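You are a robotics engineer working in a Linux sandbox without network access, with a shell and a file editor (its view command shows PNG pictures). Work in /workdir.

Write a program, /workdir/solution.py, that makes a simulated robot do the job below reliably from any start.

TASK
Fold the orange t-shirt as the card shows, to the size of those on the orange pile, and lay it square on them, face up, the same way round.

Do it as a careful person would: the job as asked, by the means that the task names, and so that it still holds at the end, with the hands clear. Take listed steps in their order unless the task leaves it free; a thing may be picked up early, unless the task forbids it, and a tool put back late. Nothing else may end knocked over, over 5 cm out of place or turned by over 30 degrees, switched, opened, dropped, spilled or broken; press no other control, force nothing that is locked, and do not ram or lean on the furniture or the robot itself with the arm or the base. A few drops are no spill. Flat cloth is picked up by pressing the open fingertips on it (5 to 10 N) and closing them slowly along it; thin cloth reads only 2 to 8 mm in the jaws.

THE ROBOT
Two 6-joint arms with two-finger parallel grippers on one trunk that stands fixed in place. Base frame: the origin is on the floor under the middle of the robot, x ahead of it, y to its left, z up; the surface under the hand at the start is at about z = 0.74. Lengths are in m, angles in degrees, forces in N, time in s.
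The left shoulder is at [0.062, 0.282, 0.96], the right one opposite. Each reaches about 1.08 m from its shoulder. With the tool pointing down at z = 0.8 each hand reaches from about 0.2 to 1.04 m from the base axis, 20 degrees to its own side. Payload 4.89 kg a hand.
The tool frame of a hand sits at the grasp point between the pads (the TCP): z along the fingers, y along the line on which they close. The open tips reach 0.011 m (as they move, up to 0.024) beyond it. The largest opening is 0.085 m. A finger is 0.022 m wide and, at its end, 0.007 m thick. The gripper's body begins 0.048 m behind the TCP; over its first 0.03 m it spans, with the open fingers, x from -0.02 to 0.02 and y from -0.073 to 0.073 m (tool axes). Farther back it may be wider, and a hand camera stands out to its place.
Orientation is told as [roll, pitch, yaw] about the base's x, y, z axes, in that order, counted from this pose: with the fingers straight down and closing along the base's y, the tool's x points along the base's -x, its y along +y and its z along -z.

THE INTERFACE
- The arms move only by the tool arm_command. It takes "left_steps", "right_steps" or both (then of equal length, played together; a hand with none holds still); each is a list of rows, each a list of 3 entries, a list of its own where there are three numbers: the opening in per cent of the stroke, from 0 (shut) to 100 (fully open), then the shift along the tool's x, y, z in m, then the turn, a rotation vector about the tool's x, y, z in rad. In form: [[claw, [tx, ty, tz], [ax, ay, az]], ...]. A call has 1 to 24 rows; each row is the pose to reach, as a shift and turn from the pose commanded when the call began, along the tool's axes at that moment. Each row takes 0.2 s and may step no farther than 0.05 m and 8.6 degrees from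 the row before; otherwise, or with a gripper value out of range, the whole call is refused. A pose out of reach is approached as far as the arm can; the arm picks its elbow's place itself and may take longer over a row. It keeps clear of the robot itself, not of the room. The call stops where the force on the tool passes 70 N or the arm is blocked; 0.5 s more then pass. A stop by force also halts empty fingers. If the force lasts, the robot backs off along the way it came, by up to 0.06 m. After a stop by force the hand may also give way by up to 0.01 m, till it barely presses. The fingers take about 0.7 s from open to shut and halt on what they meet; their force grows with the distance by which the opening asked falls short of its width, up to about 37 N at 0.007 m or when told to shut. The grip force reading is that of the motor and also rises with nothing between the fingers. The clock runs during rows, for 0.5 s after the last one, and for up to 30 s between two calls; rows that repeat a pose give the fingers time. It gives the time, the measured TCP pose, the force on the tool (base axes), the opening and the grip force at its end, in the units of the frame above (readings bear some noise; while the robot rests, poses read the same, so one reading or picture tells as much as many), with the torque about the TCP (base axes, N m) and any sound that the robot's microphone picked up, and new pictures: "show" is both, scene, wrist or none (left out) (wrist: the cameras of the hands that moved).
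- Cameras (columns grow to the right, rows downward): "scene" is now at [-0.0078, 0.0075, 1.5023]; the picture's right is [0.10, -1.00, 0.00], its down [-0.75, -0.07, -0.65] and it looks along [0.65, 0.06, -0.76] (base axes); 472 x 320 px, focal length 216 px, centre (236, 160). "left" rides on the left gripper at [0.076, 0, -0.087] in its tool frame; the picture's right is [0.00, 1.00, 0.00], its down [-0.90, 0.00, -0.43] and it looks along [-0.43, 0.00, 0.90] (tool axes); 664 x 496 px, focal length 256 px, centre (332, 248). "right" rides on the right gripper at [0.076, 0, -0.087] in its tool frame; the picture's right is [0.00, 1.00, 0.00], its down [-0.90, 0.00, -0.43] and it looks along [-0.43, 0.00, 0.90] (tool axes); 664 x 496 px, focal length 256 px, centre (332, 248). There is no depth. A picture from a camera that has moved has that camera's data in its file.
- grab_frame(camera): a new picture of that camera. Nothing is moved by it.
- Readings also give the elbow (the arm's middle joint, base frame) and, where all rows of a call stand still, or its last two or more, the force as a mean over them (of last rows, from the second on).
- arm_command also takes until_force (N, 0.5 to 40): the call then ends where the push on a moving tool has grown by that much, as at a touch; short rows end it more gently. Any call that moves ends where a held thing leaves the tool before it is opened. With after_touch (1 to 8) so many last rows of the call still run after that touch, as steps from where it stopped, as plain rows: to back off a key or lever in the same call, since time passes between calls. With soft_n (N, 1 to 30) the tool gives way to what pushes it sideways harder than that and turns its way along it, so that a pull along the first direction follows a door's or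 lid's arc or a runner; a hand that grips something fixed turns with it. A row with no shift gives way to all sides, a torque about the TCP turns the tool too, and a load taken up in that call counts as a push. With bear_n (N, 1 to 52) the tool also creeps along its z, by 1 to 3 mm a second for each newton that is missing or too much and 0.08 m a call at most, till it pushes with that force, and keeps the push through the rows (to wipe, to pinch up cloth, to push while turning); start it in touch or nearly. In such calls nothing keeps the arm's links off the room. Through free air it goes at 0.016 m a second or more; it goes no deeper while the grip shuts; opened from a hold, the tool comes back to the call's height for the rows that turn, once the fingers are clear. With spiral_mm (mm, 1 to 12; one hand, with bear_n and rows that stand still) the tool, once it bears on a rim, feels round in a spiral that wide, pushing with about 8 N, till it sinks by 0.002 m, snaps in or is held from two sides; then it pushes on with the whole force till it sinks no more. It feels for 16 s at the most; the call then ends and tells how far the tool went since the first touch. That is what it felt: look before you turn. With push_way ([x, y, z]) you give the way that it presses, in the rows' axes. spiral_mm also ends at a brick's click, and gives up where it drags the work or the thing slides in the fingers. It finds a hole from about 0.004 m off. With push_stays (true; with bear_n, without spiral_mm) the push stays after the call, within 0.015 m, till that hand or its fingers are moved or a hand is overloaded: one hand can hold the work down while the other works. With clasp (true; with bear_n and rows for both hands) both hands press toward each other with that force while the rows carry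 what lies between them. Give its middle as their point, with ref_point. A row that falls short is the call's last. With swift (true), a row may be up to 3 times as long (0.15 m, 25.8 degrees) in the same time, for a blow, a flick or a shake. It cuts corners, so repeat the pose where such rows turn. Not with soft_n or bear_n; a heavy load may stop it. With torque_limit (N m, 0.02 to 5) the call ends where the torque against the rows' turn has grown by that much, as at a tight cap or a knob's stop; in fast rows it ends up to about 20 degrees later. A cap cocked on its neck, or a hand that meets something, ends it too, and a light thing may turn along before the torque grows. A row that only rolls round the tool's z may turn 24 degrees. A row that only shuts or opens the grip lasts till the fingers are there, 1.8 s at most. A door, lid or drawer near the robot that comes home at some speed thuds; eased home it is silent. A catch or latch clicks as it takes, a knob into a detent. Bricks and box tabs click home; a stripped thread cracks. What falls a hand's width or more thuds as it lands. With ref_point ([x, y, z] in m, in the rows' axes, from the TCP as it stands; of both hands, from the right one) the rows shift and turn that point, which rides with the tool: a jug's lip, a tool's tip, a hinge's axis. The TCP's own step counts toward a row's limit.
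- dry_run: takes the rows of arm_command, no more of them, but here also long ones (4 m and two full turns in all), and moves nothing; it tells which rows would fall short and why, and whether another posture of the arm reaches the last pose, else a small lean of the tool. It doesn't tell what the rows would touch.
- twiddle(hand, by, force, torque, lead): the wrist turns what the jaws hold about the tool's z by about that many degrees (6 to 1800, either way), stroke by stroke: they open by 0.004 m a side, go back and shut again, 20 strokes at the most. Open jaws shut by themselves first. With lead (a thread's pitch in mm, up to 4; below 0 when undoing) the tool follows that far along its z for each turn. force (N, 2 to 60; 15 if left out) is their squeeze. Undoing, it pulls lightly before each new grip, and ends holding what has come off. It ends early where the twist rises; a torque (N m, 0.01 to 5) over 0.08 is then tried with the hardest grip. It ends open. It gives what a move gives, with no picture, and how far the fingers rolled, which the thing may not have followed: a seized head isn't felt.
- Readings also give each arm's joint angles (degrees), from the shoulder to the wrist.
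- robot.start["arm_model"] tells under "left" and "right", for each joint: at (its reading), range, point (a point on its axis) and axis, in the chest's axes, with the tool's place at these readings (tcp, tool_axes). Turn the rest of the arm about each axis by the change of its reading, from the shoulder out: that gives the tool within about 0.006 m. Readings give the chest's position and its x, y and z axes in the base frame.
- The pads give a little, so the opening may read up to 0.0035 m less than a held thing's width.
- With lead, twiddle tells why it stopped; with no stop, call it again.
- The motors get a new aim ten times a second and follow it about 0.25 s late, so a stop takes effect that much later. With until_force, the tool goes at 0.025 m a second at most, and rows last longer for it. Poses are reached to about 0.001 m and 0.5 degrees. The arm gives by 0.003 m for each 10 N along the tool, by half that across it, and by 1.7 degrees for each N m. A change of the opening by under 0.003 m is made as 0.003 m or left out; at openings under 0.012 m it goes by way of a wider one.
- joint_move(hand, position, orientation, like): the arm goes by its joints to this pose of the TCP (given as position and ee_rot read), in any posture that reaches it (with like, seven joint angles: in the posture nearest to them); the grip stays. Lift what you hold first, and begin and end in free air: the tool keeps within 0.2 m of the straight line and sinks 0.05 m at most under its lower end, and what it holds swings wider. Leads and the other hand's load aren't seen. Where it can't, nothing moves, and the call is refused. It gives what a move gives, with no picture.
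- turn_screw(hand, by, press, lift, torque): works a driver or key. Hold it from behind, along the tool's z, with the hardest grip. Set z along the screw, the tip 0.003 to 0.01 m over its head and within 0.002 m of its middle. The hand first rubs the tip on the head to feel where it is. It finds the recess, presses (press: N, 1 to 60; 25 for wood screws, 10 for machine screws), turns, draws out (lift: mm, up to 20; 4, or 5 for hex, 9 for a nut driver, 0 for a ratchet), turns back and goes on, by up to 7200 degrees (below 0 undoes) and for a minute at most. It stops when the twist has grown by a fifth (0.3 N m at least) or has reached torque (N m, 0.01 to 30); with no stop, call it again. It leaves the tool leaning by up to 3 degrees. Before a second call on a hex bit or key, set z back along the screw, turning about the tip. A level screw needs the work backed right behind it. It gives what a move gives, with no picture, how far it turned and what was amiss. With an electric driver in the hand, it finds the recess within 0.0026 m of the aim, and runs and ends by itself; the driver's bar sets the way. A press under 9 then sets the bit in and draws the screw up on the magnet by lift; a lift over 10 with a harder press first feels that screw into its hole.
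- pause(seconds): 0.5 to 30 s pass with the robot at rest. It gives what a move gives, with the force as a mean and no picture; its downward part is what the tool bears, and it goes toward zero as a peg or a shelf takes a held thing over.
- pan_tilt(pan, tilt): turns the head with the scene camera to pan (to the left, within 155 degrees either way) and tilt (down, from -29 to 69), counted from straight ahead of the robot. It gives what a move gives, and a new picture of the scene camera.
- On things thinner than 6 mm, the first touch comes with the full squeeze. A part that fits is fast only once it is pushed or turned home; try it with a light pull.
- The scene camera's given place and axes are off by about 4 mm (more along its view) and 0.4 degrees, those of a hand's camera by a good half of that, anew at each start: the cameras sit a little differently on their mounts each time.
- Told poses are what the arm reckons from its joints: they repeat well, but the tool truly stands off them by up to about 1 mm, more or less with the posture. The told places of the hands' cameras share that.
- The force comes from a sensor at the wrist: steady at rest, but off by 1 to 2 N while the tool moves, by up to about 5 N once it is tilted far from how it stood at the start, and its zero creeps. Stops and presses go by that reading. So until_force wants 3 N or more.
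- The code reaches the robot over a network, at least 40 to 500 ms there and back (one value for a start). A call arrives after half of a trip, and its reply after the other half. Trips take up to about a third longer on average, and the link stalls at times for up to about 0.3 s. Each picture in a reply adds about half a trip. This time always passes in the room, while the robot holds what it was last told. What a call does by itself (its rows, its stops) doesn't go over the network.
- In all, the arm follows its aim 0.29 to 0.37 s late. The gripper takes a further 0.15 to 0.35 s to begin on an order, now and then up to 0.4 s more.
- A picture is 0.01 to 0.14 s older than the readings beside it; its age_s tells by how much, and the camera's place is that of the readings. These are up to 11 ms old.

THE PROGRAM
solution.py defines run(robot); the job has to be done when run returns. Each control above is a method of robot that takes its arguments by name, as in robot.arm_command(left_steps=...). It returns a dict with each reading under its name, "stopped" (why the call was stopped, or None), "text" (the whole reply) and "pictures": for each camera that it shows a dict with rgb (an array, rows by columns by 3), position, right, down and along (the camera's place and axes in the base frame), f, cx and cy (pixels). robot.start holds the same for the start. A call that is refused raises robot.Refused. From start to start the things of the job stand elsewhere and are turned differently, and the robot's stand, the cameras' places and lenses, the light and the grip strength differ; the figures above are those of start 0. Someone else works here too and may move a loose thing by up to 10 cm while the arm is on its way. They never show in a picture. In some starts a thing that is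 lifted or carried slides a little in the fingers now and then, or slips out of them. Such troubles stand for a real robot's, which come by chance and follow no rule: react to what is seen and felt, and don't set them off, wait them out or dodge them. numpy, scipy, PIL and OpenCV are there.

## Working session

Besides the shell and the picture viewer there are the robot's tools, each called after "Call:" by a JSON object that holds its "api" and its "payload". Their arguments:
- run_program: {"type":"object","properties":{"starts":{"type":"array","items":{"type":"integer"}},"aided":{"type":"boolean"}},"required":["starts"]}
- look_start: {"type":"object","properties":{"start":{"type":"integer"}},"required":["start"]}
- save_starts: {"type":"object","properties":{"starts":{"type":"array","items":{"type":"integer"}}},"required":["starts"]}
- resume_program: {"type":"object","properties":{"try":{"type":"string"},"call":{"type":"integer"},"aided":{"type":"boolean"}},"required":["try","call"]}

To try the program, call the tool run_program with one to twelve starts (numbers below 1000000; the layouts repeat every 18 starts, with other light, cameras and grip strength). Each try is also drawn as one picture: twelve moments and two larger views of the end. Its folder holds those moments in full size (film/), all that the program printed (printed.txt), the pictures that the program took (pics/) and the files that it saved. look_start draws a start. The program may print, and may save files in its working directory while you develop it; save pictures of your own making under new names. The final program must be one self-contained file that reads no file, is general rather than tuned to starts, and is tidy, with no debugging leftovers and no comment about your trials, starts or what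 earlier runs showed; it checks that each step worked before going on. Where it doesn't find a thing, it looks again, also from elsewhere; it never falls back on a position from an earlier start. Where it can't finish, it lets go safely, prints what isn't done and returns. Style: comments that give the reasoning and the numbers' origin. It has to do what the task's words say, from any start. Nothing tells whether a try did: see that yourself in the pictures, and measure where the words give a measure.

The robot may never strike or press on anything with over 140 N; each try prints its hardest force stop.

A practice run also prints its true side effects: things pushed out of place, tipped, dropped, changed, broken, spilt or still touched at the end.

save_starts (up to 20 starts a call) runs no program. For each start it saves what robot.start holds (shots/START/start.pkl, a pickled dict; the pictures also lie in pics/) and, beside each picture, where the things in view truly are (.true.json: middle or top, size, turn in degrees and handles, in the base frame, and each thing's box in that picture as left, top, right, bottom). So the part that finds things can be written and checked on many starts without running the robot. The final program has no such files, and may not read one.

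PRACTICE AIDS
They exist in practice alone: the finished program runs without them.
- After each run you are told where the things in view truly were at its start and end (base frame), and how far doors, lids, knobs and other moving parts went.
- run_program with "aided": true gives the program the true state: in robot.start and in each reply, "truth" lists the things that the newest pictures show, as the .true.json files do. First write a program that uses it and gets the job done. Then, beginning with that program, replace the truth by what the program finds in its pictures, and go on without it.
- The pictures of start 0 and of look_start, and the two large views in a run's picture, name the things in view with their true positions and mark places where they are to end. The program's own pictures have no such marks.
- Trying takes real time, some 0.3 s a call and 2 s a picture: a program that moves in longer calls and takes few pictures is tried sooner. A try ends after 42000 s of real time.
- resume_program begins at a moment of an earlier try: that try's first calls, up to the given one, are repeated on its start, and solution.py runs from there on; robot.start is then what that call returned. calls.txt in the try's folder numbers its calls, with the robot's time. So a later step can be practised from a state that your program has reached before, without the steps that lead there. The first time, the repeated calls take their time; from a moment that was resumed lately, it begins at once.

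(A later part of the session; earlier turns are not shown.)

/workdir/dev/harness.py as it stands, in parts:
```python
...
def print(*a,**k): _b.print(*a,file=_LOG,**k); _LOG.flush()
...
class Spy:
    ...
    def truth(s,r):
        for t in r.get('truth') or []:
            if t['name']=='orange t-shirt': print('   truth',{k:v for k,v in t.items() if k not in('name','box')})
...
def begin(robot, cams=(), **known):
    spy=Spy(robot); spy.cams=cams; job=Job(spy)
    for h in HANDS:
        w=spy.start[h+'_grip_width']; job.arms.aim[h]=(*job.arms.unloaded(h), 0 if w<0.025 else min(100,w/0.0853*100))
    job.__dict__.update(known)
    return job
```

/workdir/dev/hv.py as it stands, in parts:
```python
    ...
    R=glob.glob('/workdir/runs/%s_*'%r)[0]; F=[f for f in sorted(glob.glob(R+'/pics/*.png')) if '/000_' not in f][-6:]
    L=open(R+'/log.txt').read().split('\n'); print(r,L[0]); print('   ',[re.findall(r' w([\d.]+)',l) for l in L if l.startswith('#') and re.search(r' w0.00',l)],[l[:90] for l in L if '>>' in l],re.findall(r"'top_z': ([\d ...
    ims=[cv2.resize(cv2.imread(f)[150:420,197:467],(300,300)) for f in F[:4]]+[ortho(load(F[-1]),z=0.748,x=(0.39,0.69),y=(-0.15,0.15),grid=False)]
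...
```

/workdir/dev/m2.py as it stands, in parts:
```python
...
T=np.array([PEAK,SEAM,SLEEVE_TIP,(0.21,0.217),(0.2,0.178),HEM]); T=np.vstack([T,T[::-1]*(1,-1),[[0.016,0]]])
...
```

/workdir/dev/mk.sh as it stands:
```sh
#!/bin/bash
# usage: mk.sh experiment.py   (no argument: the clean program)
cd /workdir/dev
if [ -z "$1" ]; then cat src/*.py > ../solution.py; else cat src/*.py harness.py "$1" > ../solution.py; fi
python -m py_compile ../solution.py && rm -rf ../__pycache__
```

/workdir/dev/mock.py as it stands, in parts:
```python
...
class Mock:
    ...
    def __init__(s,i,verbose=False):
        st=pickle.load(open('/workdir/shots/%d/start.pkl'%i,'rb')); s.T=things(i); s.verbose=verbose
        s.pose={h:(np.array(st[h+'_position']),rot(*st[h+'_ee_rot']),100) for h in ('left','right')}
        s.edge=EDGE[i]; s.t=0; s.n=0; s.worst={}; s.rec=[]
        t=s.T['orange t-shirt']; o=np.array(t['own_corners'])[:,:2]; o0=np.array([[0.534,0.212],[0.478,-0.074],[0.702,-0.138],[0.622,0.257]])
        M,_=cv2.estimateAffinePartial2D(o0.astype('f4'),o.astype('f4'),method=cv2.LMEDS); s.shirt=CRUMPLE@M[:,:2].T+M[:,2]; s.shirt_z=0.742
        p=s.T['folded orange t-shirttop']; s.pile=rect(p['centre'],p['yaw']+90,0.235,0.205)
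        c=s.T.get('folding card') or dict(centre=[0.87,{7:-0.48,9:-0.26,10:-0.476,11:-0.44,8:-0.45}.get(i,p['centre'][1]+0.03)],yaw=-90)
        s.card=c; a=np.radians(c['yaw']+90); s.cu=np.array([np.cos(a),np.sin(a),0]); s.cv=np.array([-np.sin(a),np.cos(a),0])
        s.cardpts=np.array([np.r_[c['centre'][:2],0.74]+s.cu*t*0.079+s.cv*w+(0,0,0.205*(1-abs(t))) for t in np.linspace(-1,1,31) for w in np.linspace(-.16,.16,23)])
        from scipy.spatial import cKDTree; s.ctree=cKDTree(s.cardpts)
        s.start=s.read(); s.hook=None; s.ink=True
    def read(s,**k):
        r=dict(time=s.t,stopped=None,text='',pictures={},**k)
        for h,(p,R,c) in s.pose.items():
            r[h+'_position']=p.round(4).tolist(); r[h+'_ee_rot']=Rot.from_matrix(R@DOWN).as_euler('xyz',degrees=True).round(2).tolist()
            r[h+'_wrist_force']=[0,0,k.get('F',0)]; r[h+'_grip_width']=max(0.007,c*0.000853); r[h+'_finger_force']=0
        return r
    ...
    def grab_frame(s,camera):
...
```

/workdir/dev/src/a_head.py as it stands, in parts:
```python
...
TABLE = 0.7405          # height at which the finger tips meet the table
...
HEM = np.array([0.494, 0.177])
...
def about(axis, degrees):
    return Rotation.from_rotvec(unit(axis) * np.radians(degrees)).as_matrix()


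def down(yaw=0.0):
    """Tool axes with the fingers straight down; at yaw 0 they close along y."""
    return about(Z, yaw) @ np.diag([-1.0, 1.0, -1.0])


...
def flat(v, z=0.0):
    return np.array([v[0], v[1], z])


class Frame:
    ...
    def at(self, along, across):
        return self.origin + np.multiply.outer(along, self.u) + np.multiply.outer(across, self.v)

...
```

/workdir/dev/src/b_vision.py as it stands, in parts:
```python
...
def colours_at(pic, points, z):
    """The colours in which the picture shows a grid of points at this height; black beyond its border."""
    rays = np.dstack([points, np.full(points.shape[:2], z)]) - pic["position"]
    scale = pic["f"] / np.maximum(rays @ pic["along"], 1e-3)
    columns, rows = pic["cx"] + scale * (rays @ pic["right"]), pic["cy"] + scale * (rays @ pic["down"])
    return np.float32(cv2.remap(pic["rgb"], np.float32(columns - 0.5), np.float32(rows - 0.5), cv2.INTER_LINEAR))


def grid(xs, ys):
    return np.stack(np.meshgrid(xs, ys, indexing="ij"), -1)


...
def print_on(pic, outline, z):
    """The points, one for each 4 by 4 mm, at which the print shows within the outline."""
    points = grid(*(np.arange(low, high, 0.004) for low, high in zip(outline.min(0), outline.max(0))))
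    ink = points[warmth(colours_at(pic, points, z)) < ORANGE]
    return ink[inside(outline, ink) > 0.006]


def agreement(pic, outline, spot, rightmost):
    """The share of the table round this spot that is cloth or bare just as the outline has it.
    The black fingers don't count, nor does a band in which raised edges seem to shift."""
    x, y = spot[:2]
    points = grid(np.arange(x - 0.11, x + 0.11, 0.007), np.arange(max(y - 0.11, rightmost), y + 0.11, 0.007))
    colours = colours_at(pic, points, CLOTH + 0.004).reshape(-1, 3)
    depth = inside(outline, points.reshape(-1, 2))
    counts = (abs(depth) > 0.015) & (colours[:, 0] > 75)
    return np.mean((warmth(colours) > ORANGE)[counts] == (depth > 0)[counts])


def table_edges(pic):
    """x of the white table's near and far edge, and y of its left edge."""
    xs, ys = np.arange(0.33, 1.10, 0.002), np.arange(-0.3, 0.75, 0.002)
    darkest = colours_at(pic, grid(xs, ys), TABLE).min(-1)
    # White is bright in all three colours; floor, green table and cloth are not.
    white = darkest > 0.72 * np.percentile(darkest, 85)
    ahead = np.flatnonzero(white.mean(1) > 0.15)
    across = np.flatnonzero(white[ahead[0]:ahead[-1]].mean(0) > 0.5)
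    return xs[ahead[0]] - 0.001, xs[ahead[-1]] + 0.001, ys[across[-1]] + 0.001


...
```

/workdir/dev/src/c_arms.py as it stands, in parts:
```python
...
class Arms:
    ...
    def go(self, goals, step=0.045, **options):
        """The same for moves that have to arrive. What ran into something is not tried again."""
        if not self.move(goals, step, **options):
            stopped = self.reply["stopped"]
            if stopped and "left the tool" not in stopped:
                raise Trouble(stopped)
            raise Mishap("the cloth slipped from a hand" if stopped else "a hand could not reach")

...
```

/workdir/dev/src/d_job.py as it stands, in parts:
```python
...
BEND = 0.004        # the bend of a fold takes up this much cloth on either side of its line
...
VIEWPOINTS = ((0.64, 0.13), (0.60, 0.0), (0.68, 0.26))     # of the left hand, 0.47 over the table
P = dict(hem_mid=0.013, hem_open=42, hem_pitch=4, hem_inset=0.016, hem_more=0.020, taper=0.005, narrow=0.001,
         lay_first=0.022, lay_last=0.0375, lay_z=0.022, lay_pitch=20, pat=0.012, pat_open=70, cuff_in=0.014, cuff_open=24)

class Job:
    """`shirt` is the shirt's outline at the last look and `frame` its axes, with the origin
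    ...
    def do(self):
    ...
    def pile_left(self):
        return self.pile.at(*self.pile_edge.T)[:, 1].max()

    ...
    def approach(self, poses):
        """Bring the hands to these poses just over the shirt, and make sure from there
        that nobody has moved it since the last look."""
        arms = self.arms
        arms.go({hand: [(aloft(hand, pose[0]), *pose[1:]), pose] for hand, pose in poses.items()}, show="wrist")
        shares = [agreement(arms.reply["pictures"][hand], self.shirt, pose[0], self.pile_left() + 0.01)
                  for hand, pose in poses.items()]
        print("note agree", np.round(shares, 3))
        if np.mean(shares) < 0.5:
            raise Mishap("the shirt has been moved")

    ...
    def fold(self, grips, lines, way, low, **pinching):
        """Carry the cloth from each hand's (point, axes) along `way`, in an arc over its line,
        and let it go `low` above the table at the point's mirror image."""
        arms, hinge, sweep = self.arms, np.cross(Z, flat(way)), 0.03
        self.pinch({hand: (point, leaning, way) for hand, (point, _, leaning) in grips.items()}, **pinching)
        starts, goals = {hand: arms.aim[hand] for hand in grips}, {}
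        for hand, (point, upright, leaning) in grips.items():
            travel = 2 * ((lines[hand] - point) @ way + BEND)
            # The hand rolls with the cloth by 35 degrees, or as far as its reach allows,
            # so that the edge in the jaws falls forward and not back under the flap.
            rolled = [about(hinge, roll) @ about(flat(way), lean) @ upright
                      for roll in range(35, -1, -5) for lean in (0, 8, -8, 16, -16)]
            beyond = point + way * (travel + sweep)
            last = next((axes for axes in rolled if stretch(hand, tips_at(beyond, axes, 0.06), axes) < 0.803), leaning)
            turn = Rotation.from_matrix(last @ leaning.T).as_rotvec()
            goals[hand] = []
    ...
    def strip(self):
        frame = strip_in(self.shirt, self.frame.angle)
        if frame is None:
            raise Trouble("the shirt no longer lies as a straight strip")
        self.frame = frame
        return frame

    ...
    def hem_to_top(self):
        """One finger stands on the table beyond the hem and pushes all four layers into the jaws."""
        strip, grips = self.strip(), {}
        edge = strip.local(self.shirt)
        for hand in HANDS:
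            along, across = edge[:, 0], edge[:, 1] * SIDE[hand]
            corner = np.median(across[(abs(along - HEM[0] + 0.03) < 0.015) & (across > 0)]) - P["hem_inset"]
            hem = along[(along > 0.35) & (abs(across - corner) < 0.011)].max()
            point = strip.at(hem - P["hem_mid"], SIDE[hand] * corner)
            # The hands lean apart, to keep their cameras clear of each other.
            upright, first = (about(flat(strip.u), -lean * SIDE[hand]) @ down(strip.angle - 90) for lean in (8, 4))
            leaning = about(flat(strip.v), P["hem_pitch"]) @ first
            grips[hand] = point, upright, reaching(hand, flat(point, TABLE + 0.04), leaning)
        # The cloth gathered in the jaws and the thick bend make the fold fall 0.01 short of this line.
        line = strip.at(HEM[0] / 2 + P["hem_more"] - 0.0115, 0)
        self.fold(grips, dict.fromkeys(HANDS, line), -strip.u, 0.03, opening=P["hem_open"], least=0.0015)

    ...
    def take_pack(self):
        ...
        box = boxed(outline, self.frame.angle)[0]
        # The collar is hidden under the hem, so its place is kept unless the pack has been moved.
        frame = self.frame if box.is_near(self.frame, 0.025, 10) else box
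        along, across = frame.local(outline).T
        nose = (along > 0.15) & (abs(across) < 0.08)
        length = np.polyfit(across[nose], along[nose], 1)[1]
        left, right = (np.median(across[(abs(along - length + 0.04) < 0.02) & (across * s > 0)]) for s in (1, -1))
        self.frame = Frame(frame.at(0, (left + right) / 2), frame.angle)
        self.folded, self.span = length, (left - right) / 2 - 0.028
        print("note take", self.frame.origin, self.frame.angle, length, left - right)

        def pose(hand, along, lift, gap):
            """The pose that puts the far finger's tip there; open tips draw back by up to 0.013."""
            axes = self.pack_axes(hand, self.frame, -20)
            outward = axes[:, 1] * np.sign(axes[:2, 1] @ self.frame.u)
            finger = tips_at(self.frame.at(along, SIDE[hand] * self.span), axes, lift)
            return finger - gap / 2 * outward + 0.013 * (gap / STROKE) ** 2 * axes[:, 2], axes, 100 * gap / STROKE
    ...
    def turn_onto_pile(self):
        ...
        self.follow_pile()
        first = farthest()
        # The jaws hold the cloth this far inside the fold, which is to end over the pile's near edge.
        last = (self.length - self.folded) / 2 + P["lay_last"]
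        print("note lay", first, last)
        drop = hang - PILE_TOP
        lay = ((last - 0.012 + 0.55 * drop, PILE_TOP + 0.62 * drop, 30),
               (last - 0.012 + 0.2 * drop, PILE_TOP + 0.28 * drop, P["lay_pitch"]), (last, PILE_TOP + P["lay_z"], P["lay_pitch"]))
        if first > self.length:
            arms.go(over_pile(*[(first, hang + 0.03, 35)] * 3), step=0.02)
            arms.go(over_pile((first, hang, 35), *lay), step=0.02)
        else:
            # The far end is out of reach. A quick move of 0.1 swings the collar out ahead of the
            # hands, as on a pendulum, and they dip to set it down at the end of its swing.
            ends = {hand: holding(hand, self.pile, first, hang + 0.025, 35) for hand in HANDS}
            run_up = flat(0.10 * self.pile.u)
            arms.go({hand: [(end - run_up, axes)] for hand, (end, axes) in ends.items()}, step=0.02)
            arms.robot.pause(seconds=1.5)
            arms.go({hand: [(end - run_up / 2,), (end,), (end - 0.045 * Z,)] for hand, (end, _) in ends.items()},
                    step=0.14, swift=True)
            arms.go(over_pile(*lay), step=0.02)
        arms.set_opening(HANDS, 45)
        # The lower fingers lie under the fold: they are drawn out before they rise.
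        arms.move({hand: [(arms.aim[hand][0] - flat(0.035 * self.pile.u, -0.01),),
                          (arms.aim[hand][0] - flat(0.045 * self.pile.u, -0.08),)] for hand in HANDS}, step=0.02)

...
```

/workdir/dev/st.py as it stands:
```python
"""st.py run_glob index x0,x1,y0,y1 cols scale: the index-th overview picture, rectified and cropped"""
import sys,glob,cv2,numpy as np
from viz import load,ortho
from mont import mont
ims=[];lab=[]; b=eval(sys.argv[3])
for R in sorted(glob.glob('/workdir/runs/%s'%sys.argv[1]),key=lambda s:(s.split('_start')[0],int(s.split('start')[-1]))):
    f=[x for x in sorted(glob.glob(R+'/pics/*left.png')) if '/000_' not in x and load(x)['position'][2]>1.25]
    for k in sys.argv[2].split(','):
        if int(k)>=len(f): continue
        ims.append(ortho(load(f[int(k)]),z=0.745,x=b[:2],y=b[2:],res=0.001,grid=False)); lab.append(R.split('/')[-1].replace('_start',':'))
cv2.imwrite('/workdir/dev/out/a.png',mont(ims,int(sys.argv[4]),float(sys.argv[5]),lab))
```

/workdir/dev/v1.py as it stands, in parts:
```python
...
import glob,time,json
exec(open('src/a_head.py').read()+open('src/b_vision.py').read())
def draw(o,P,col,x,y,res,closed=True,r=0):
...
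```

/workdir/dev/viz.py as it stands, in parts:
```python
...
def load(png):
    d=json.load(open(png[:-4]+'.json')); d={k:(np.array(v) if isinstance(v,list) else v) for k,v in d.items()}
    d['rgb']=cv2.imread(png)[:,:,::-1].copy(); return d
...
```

View /workdir/dev/out/a.png

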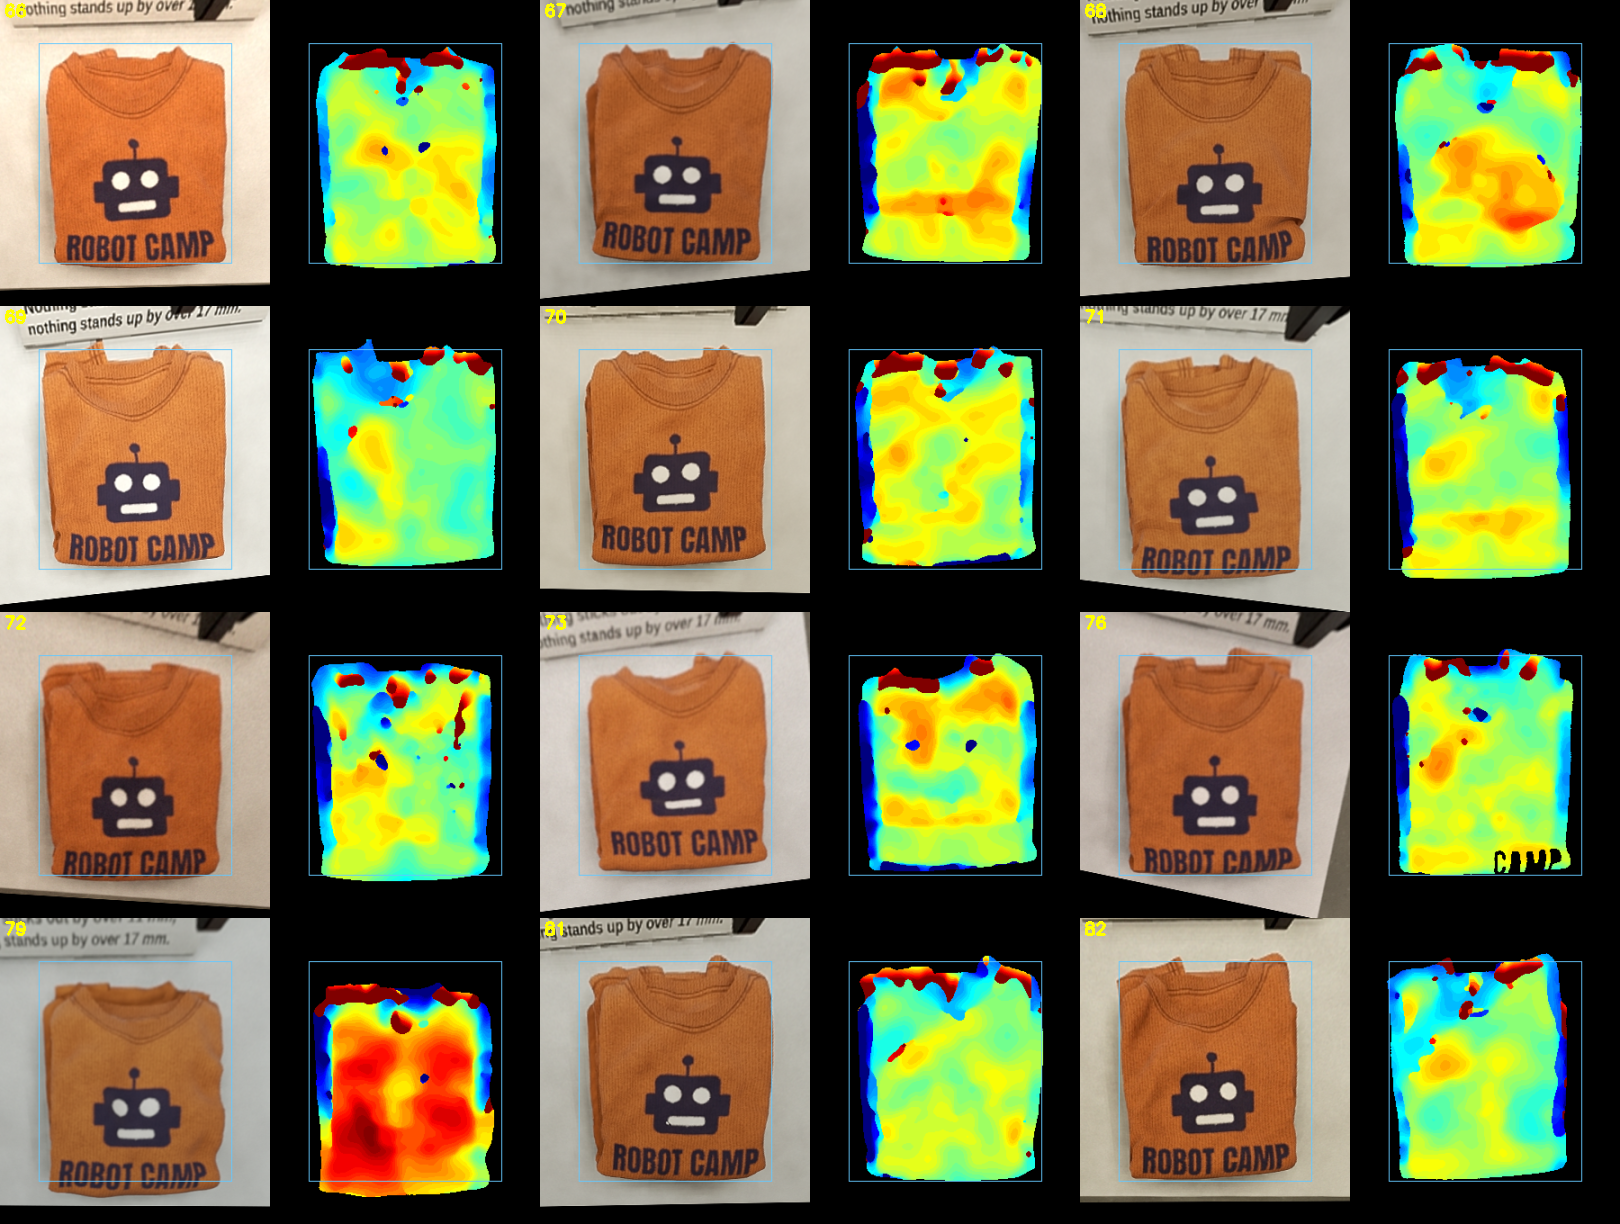

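```bash
cd /workdir/dev; cat > lg.py <<'EOF'
"""compact view of pinches etc: lg.py run words [starts]"""
import sys,re,glob
words=sys.argv[2].split(',')
for R in sorted(glob.glob('/workdir/runs/%s_start*'%sys.argv[1]),key=lambda s:int(s.split('start')[-1])):
    if len(sys.argv)>3 and R.split('start')[-1] not in sys.argv[3:]: continue
    out=[]; prev=False
    for l in open(R+'/log.txt'):
        if l.startswith('#'):
            w=re.findall(r' w([\d.]+)',l)
            if prev and 'pinch' in words: out.append('(%s)'%('/'.join('%.1f'%(1000*float(x)) for x in w)))
            prev="'bear_n': 7" in l and ' n1 ' in l
            last=l.split()[:4]
        elif '>>' in l: out.append(last[0]+' >>'+l.strip()[3:110])
        elif l.startswith('   truth') and 'z' in words:
            t=re.search(r"'top_z': ([\d.]+)",l).group(1)
            if not out or out[-1]!='z'+t: out.append('z'+t)
        elif l.startswith('note') and l.split()[1] in words+['retry','mishap']: out.append('['+re.sub(r' +',' ',re.sub(r'(\.\d{3})\d+',r'\1',l.strip()[5:]))+']')
        elif re.match(r'\w*(Error|Trouble|Mishap)|.*\.(Trouble|Mishap)',l): out.append(l.strip())
    print(R.split('start')[-1],last[3],'s:',' '.join(out))
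EOF
python lg.py 027 pinch,z,take; python lg.py 027 agree | sed 's/agree //g'; python lg.py 027 follow,lay,inspect
```

```text
66 7350 s: z0.792 (4.5/2.7) z0.77 (3.3/2.4) z0.756 (3.3/2.4) z0.773 (2.1/1.5) z0.776 z0.775 (3.3/2.7) z0.777 [take [ 0.423 -0.000] 0.143 0.242 0.196] z1.083 z0.819 z0.812
67 7923 s: z0.792 (3.6/4.0) z0.768 (2.9/4.8) z0.755 (3.2/1.9) z0.76 (3.6/1.9) z0.778 z0.776 (3.2/2.9) z0.775 [take [0.425 0.000] 0.224 0.241 0.189] z1.081 z0.817 z0.813
68 8026 s: z0.792 (3.8/3.8) z0.768 (3.5/3.2) z0.756 (3.2/1.9) z0.779 (2.6/1.9) z0.788 z0.787 (3.8/3.2) z0.78 [take [ 0.423 -0.003] 0.118 0.240 0.187] z1.081 z0.819 z0.817
69 7795 s: z0.792 (3.6/4.3) z0.768 (3.2/3.6) z0.765 (2.5/2.9) z0.769 (2.9/2.5) z0.775 z0.774 (3.2/3.2) z0.779 [take [ 0.420 -0.005] 0.211 0.242 0.188] z1.081 z0.817 z0.813
70 7449 s: z0.792 (4.0/3.2) z0.768 (2.9/2.9) z0.757 (2.3/2.3) z0.762 (2.0/1.6) z0.789 z0.788 (2.9/2.9) z0.78 [take [0.428 0.000] 0.168 0.247 0.194] z1.082 z0.815 #92 >>stopped in row 1 (right hand): the force on the tool changed by as much as was asked; the commanded pose no z0.811
71 8018 s: z0.792 (4.3/3.1) z0.772 (2.3/3.5) z0.758 (3.5/2.3) z0.764 (3.9/2.0) z0.776 z0.775 (3.9/2.3) z0.775 [take [0.421 0.052] 0.753 0.240 0.183] z1.083 z0.819 #90 >>stopped in row 1 (right hand): the force on the tool changed by as much as was asked; the commanded pose no z0.812
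72 8100 s: z0.792 (4.8/4.0) z0.771 (3.2/3.2) z0.754 (2.9/1.9) z0.774 (1.6/1.9) z0.77 z0.769 (3.5/4.0) z0.776 [take [0.424 0.008] -0.322 0.241 0.193] z1.081 z0.818 z0.813
73 8021 s: z0.792 (2.7/2.4) z0.766 (3.6/2.4) z0.759 (2.4/2.0) z0.772 (1.2/2.0) z0.777 (3.2/2.4) z0.784 [take [ 0.422 -0.006] 0.156 0.243 0.187] z1.082 z0.824 z0.816
76 7691 s: z0.792 (3.5/4.3) z0.772 (3.2/3.2) z0.757 (2.7/1.6) z0.766 (1.9/1.6) z0.782 (3.2/3.5) z0.778 [take [ 0.422 -0.005] 0.320 0.238 0.186] z1.08 z0.816 z0.812
79 8180 s: z0.792 (3.5/4.4) z0.769 (3.3/2.4) z0.756 (2.9/2.9) z0.765 (3.3/2.0) z0.779 (4.0/2.0) z0.781 [take [ 0.427 -0.004] 0.643 0.243 0.184] z1.084 z0.835 #96 >>stopped in row 1 (right hand): the force on the tool changed by as much as was asked; the commanded pose no #98 >>stopped in row 1 (right hand): the force on the tool changed by as much as was asked; the commanded pose no z0.821
81 7854 s: z0.792 (3.2/3.6) z0.768 (4.0/4.4) z0.756 (2.3/2.3) z0.768 (1.7/1.7) z0.784 z0.783 (3.2/2.7) z0.778 [take [0.420 0.084] 0.162 0.239 0.189] z1.08 z0.816 #92 >>stopped in row 1 (right hand): the force on the tool changed by as much as was asked; the commanded pose no z0.812
82 8038 s: z0.792 (3.5/4.1) z0.767 (2.7/2.7) z0.759 (1.9/1.9) z0.77 (2.4/2.4) z0.781 (3.5/2.7) z0.778 [take [ 0.420 -0.004] 0.200 0.240 0.190] z1.082 z0.82 z0.813
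66 7350 s: [[0.978 0.998]] [[0.991 0.975]] [[0.995 0.973]] [[1. 1.]] [[0.997 1. ]] [[0.87 0.861]] [[0.98 0.997]]
67 7923 s: [[1. 0.992]] [[1. 0.985]] [[1. 0.986]] [[1. 1.]] [[1. 1.]] [[0.954 0.858]] [[0.988 1. ]]
68 8026 s: [[0.999 0.983]] [[1. 0.994]] [[1. 0.971]] [[1. 1.]] [[1. 1.]] [[0.936 0.869]] [[0.983 0.999]]
69 7795 s: [[0.985 0.984]] [[0.996 0.991]] [[1. 0.96]] [[1. 1.]] [[0.995 1. ]] [[0.909 0.891]] [[0.978 0.982]]
70 7449 s: [[0.999 0.953]] [[0.994 0.971]] [[1. 0.951]] [[1. 1.]] [[0.996 1. ]] [[0.833 0.819]] [[0.981 0.979]] #92 >>stopped in row 1 (right hand): the force on the tool changed by as much as was asked; the commanded pose no
71 8018 s: [[1. 0.991]] [[1. 0.994]] [[1. 0.998]] [[1. 1.]] [[0.999 1. ]] [[0.908 0.871]] [[0.979 0.982]] #90 >>stopped in row 1 (right hand): the force on the tool changed by as much as was asked; the commanded pose no
72 8100 s: [[1. 0.992]] [[1. 0.993]] [[1. 0.986]] [[0.998 1. ]] [[1. 1.]] [[0.905 0.881]] [[0.983 1. ]]
73 8021 s: [[1. 0.976]] [[1. 0.993]] [[1. 0.986]] [[1. 1.]] [[1. 1.]] [[0.954 0.837]] [[0.978 0.982]]
76 7691 s: [[1. 0.989]] [[1. 0.99]] [[1. 0.979]] [[1. 1.]] [[1. 1.]] [[0.876 0.854]] [[0.98 1. ]]
79 8180 s: [[1. 0.969]] [[1. 0.995]] [[1. 1.]] [[1. 1.]] [[0.987 1. ]] [[0.885 0.905]] [[0.98 0.999]] #96 >>stopped in row 1 (right hand): the force on the tool changed by as much as was asked; the commanded pose no #98 >>stopped in row 1 (right hand): the force on the tool changed by as much as was asked; the commanded pose no
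81 7854 s: [[1. 0.984]] [[1. 1.]] [[1. 0.996]] [[1. 1.]] [[1. 1.]] [[0.993 0.981]] [[0.997 1. ]] #92 >>stopped in row 1 (right hand): the force on the tool changed by as much as was asked; the commanded pose no
82 8038 s: [[1. 0.994]] [[1. 0.994]] [[1. 1.]] [[1. 1.]] [[1. 1.]] [[0.993 0.988]] [[1. 1.]]
66 7350 s: [follow [0.002 0.000] -1.697 0.001] [lay 0.259 0.034] [inspect [-0.126 -0.100] [0.122 0.103] 0.007 329 [0.071 0.006]]
67 7923 s: [follow [-0.000 -0.000] -0.864 0.001] [lay 0.259 0.035] [inspect [-0.121 -0.101] [0.120 0.1 ] 0.003 355 [0.070 0.004]]
68 8026 s: [follow [-0.001 0. ] -0.877 0.001] [lay 0.260 0.036] [inspect [-0.126 -0.101] [0.124 0.104] 0.006 383 [0.060 0.003]]
69 7795 s: [follow [-0.000 -0.000] -1.535 0.001] [lay 0.258 0.034] [inspect [-0.120 -0.100] [0.130 0.105] 0.012 413 [0.063 0.003]]
70 7449 s: [follow [-0.002 0.000] -1.303 0.001] [lay 0.260 0.033] #92 >>stopped in row 1 (right hand): the force on the tool changed by as much as was asked; the commanded pose no [inspect [-0.119 -0.101 ] [0.127 0.101] 0.008 346 [0.080 0.003]]
71 8018 s: [follow [ 0.000 -0.001] -2.880 0.001] [lay 0.259 0.035] #90 >>stopped in row 1 (right hand): the force on the tool changed by as much as was asked; the commanded pose no [inspect [-0.129 -0.099] [0.119 0.100] 0.010 417 [0.053 0.007]]
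72 8100 s: [follow [ 0. -0.000] -1.447 0.001] [lay 0.259 0.035] [inspect [-0.125 -0.100] [0.123 0.104] 0.006 296 [0.071 0.005]]
73 8021 s: [follow [0.001 0.001] 0.146 0.001] [lay 0.220 0.032] [inspect [-0.119 -0.099] [0.123 0.098] 0.005 322 [0.080 0.001]]
76 7691 s: [follow [-0.003 -0.001] -1.673 0.001] [lay 0.258 0.036] [inspect [-0.122 -0.098] [0.131 0.101] 0.012 340 [0.067 0.004]]
79 8180 s: [lay 0.179 0.034] #96 >>stopped in row 1 (right hand): the force on the tool changed by as much as was asked; the commanded pose no #98 >>stopped in row 1 (right hand): the force on the tool changed by as much as was asked; the commanded pose no [inspect [-0.137 -0.099] [0.105 0.100] 0.018 431 [0.052 0.008]]
81 7854 s: [follow [-0.000 -0.000] -0.873 0.001] [lay 0.258 0.036] #92 >>stopped in row 1 (right hand): the force on the tool changed by as much as was asked; the commanded pose no [inspect [-0.121 -0.104] [0.130 0.100] 0.011 399 [ 0.064 -0.003]]
82 8038 s: [follow [-0.002 -0.001] -0.827 0.001] [lay 0.259 0.035] [inspect [-0.121 -0.100] [0.132 0.109] 0.013 376 [0.068 0.005]]
```

Call:
{"api": "save_starts", "payload": {"starts": [97,115,133,151,91,109,92,93,95,96,98,101]}}

```text
shots/97: start.pkl, pics/000_scene.true.json, pics/000_right.true.json, pics/000_left.true.json
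shots/115: start.pkl, pics/000_scene.true.json, pics/000_right.true.json, pics/000_left.true.json
shots/133: start.pkl, pics/000_scene.true.json, pics/000_right.true.json, pics/000_left.true.json
shots/151: start.pkl, pics/000_scene.true.json, pics/000_right.true.json, pics/000_left.true.json
shots/91: start.pkl, pics/000_scene.true.json, pics/000_right.true.json, pics/000_left.true.json
shots/109: start.pkl, pics/000_scene.true.json, pics/000_right.true.json, pics/000_left.true.json
shots/92: start.pkl, pics/000_scene.true.json, pics/000_right.true.json, pics/000_left.true.json
shots/93: start.pkl, pics/000_scene.true.json, pics/000_right.true.json, pics/000_left.true.json
shots/95: start.pkl, pics/000_scene.true.json, pics/000_right.true.json, pics/000_left.true.json
shots/96: start.pkl, pics/000_scene.true.json, pics/000_right.true.json, pics/000_left.true.json
shots/98: start.pkl, pics/000_scene.true.json, pics/000_right.true.json, pics/000_left.true.json
shots/101: start.pkl, pics/000_scene.true.json, pics/000_right.true.json, pics/000_left.true.json
```

```bash
cd /workdir/dev; python - <<'EOF'
import pickle
s=open('src/d_job.py').read()
s=s.replace('@ way + BEND)','@ way - BEND)')
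s=s.replace('''        # The cloth gathered in the jaws and the thick bend make the fold fall 0.01 short of this line.
        line = strip.at(HEM[0] / 2 + P["hem_more"] - 0.0115, 0)
''','''        # The jaws gather cloth and the leaving fingers draw it on, which brings the hem 0.016
        # past its mirror image. It is to end just short of the collar's peaks.
        line = strip.at(HEM[0] / 2 + P["hem_more"], 0)
''')
s=s.replace('hem_more=0.020','hem_more=0.008, bite_in=0.018, run_up=0.10, dip=0.045, swing_from=0.0').replace('lay_last=0.0375','lay_last=0.040')
s=s.replace('(left - right) / 2 - 0.028','(left - right) / 2 - P["bite_in"]')
s=s.replace('flat(0.10 * self.pile.u)','flat(P["run_up"] * self.pile.u)').replace('(end - 0.045 * Z,)','(end - P["dip"] * Z,)').replace('if first > self.length:','if first > self.length + P["swing_from"]:')
s=s.replace('''        shares = [agreement(arms.reply["pictures"][hand], self.shirt, pose[0], self.pile_left() + 0.01)
                  for hand, pose in poses.items()]
''','''        bare = (self.near, self.pile_left() + 0.01), (self.far - 0.01, self.left)
        shares = [agreement(arms.reply["pictures"][hand], self.shirt, pose[0][:2], bare) for hand, pose in poses.items()]
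''').replace('np.mean(shares) < 0.5','np.mean(shares) < 0.8')
open('src/d_job.py','w').write(s)
s=open('src/b_vision.py').read()
s=s.replace('spot, rightmost):','spot, bounds):').replace('''The share of the table round this spot that is''','''The share of the table round this spot, within bounds, that is''').replace('''    x, y = spot[:2]
    points = grid(np.arange(x - 0.11, x + 0.11, 0.007), np.arange(max(y - 0.11, rightmost), y + 0.11, 0.007))
''','''    points = grid(np.maximum(spot - 0.11, bounds[0]), np.minimum(spot + 0.11, bounds[1]), 0.007)
''')
s=s.replace('''def grid(xs, ys):
    return np.stack(np.meshgrid(xs, ys, indexing="ij"), -1)
''','''def grid(low, high, step):
    return np.stack(np.meshgrid(*(np.arange(a, b, step) for a, b in zip(low, high)), indexing="ij"), -1)
''')
s=s.replace('grid(*(np.arange(low, high, 0.004) for low, high in zip(outline.min(0), outline.max(0))))','grid(outline.min(0), outline.max(0), 0.004)')
s=s.replace('''    xs, ys = np.arange(0.33, 1.10, 0.002), np.arange(-0.3, 0.75, 0.002)
    darkest = colours_at(pic, grid(xs, ys), TABLE).min(-1)
''','''    points = grid((0.33, -0.3), (1.10, 0.75), 0.002)
    xs, ys, darkest = points[:, 0, 0], points[0, :, 1], colours_at(pic, points, TABLE).min(-1)
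''')
open('src/b_vision.py','w').write(s)
EOF
cat > mkv.py <<'EOF'
"""mkv.py '{start:dict}' : writes the variants into e5.py, keyed by the hands' start places"""
import sys,pickle,re
V=eval(sys.argv[1]); T=[]
for n,v in V.items():
    st=pickle.load(open('/workdir/shots/%d/start.pkl'%n,'rb')); T.append((list(map(float,st['left_position']))+list(map(float,st['right_position'])),v))
s=open('e5.py').read(); s=re.sub(r'(?m)^V=.*$',lambda m:'V='+repr(T),s); open('e5.py','w').write(s)
EOF
cat > e5.py <<'EOF'
V=[]
def stereo(job):
    a=job.arms; c=job.pile.at(0.11,0)
    for dy in (-0.07,0,0.07):
        a.go({'right':[(np.array([c[0]+0.0,c[1]+dy,0.99]),about(Y,-8)@down(),100),()]})
        r=a.robot.r.grab_frame(camera='right'); a.robot.n+=1
    a.robot.truth(r)
_pat,_cmd=Job.pat,Spy.arm_command
def pat(self):
    _pat(self); stereo(self)
def cmd(s,**kw):
    if kw.get('swift'): kw['show']='both'
    return _cmd(s,**kw)
Job.pat,Spy.arm_command=pat,cmd
def run(robot):
    for key,v in V:
        if np.linalg.norm(np.subtract(key,list(robot.start['left_position'])+list(robot.start['right_position'])))<0.005: P.update(v); print('note variant',v)
    job=begin(robot)
    try:
        job.do()
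    except Exception as e:
        import traceback; print(traceback.format_exc()); _b.print('ERR',repr(e))
EOF
python mkv.py '{97:{},115:dict(dip=0.065),133:dict(run_up=0.13,dip=0.065),151:dict(run_up=0.07,dip=0.055),91:{},109:dict(swing_from=0.02,run_up=0.07),92:dict(lay_first=0.032),93:dict(lay_first=0.032),95:dict(lay_first=0.032),96:dict(bite_in=0.024),98:dict(bite_in=0.024),101:dict(bite_in=0.024)}'
python m2.py e5.py 7 1 2; grep "Trace\|agree \[0\|note lay" log.txt; ./mk.sh e5.py; cp e5.py e5_028.py; python lg.py 027 locate,out,pack 66 69 73| cut -c1-900;  python lg.py 027 survey; python st.py '027_*' 6 0.38,0.72,-0.15,0.22 6 0.7
```

```text
  7 hem_to_top -gap -0.052 w3-cam call 59 row 1
  7 turn_onto_pile D left 0.811 call 77 row 1
  1 hem_to_top -gap -0.051 w3-cam call 58 row 0
  1 turn_onto_pile D left 0.811 call 75 row 6
  2 hem_to_top -gap -0.051 w3-cam call 58 row 0
  2 turn_onto_pile D left 0.81 call 76 row 1
note lay 0.20584110534745648 0.041627907463807616
note lay 0.25014739432787103 0.04178060146135714
note lay 0.26713787530822386 0.042272178591201144
66 7350 s: [locate 182 [ 0.394 -0.002] 20.8 [0.002 0.105] 0.140] [locate 144 [ 0.394 -0.002] 20.8 [0.001 0.003] 0.140] [locate 182 [0.451 0.006] 22.3 [0.000 0.003] 0.186] [locate 182 [0.451 0.006] 22.3 [0.000 0.000] 0.186] [out -1 0.271 0.178] [out -1 0.102 0.100] [locate 114 [0.458 0.003] 22.2 [0.000 0.000] 0.140] [out 1 0.278 0.178] [out 1 0.102 0.105] [pack 0.259 0.201 0.958] [pack 0.259 0.201 0.958]
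69 7795 s: [locate 182 [0.388 0.001] 19.7 [0.001 0.108] 0.138] [locate 144 [0.388 0.001] 19.8 [0.001 0.002 ] 0.138] [locate 182 [0.445 0.013] 21.3 [0.001 0.006] 0.179] [locate 182 [0.445 0.013] 21.3 [0.001 0.001 ] 0.179] [out -1 0.245 0.177] [out -1 0.097 0.093] [locate 114 [0.455 0.011] 20.9 [0.001 0.000] 0.134] [out 1 0.276 0.178] [out 1 0.100 0.102] [pack 0.257 0.193 0.950] [pack 0.257 0.193 0.950]
73 8021 s: [locate 182 [ 0.383 -0.009] 20.6 [0.001 0.109] 0.137] [locate 144 [ 0.383 -0.009] 20.6 [0.001 0.002] 0.137] [locate 182 [0.445 0.007] 21.6 [0.001 0.004] 0.183] [locate 182 [0.445 0.007] 21.6 [0.001 0.001] 0.183] [out -1 0.271 0.176] [out -1 0.093 0.093] [locate 114 [0.453 0.001] 21.6 [0.001 0.001 ] 0.134] [out 1 0.280 0.178] [out 1 0.104 0.106] [pack 0.255 0.192 0.946] [pack 0.255 0.192 0.946]
66 7350 s: [survey 0.429 0.995 0.445 -0.250 [0.448 0.012] [ 0.466 -0.396] 0.237 0.215]
67 7923 s: [survey 0.431 0.995 0.395 -0.318 [0.448 0.012] [ 0.488 -0.423] 0.237 0.213]
68 8026 s: [survey 0.429 0.991 0.345 -0.308 [0.444 0.007] [ 0.471 -0.448 ] 0.238 0.214]
69 7795 s: [survey 0.429 0.993 0.399 -0.259 [0.446 0.012] [ 0.483 -0.368] 0.236 0.214]
70 7449 s: [survey 0.435 0.995 0.395 -0.245 [0.448 0.012] [ 0.48 -0.416] 0.238 0.215] #92 >>stopped in row 1 (right hand): the force on the tool changed by as much as was asked; the commanded pose no
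71 8018 s: [survey 0.429 0.993 0.493 -0.126 [0.446 0.031] [ 0.478 -0.339] 0.237 0.216] #90 >>stopped in row 1 (right hand): the force on the tool changed by as much as was asked; the commanded pose no
72 8100 s: [survey 0.431 0.989 0.497 -0.170 [0.442 0.022] [ 0.462 -0.330] 0.237 0.217]
73 8021 s: [survey 0.429 0.993 0.347 -0.331 [0.446 0.009] [ 0.507 -0.489] 0.235 0.211]
76 7691 s: [survey 0.429 0.993 0.395 -0.247 [0.446 0.012] [ 0.508 -0.485] 0.237 0.212]
79 8180 s: [survey 0.433 0.995 0.295 -0.328 [ 0.448 -0.043] [ 0.508 -0.553] 0.237 0.213] #96 >>stopped in row 1 (right hand): the force on the tool changed by as much as was asked; the commanded pose no #98 >>stopped in row 1 (right hand): the force on the tool changed by as much as was asked; the commanded pose no
81 7854 s: [survey 0.427 0.993 0.497 -0.093 [0.446 0.064] [ 0.477 -0.311] 0.236 0.217] #92 >>stopped in row 1 (right hand): the force on the tool changed by as much as was asked; the commanded pose no
82 8038 s: [survey 0.427 0.991 0.347 -0.308 [0.444 0.009] [ 0.460 -0.465] 0.237 0.213]
```

View /workdir/dev/out/a.png

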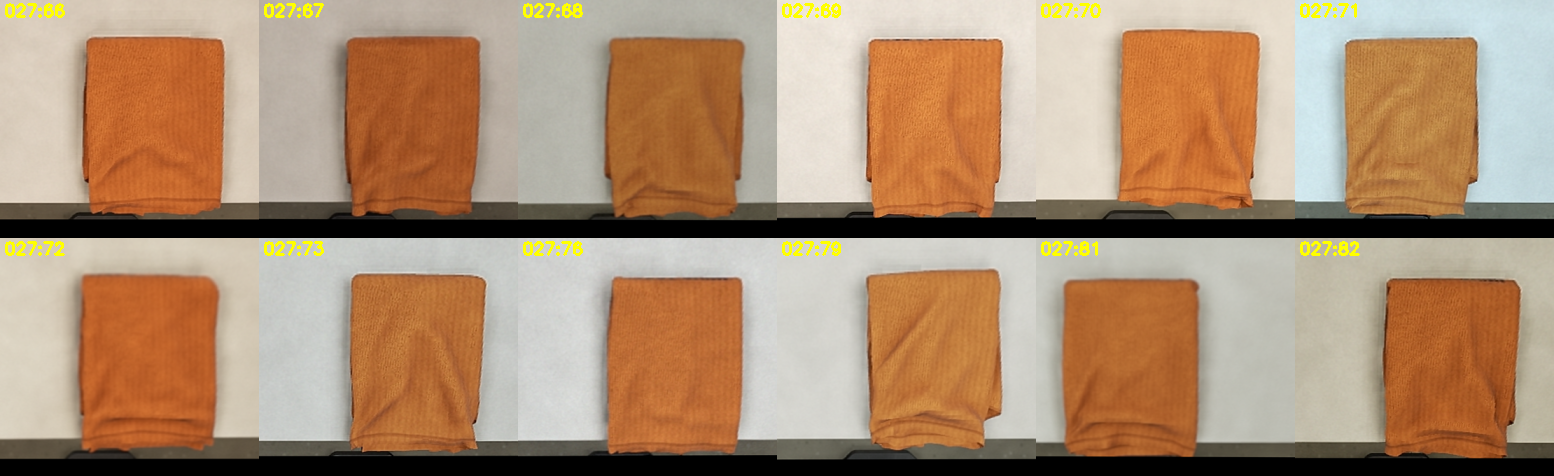

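```bash
cd /workdir/dev; sed -i 's/taper=0.005/taper=0.003/' src/d_job.py; ./mk.sh e5.py
```

```text
(no output)
```

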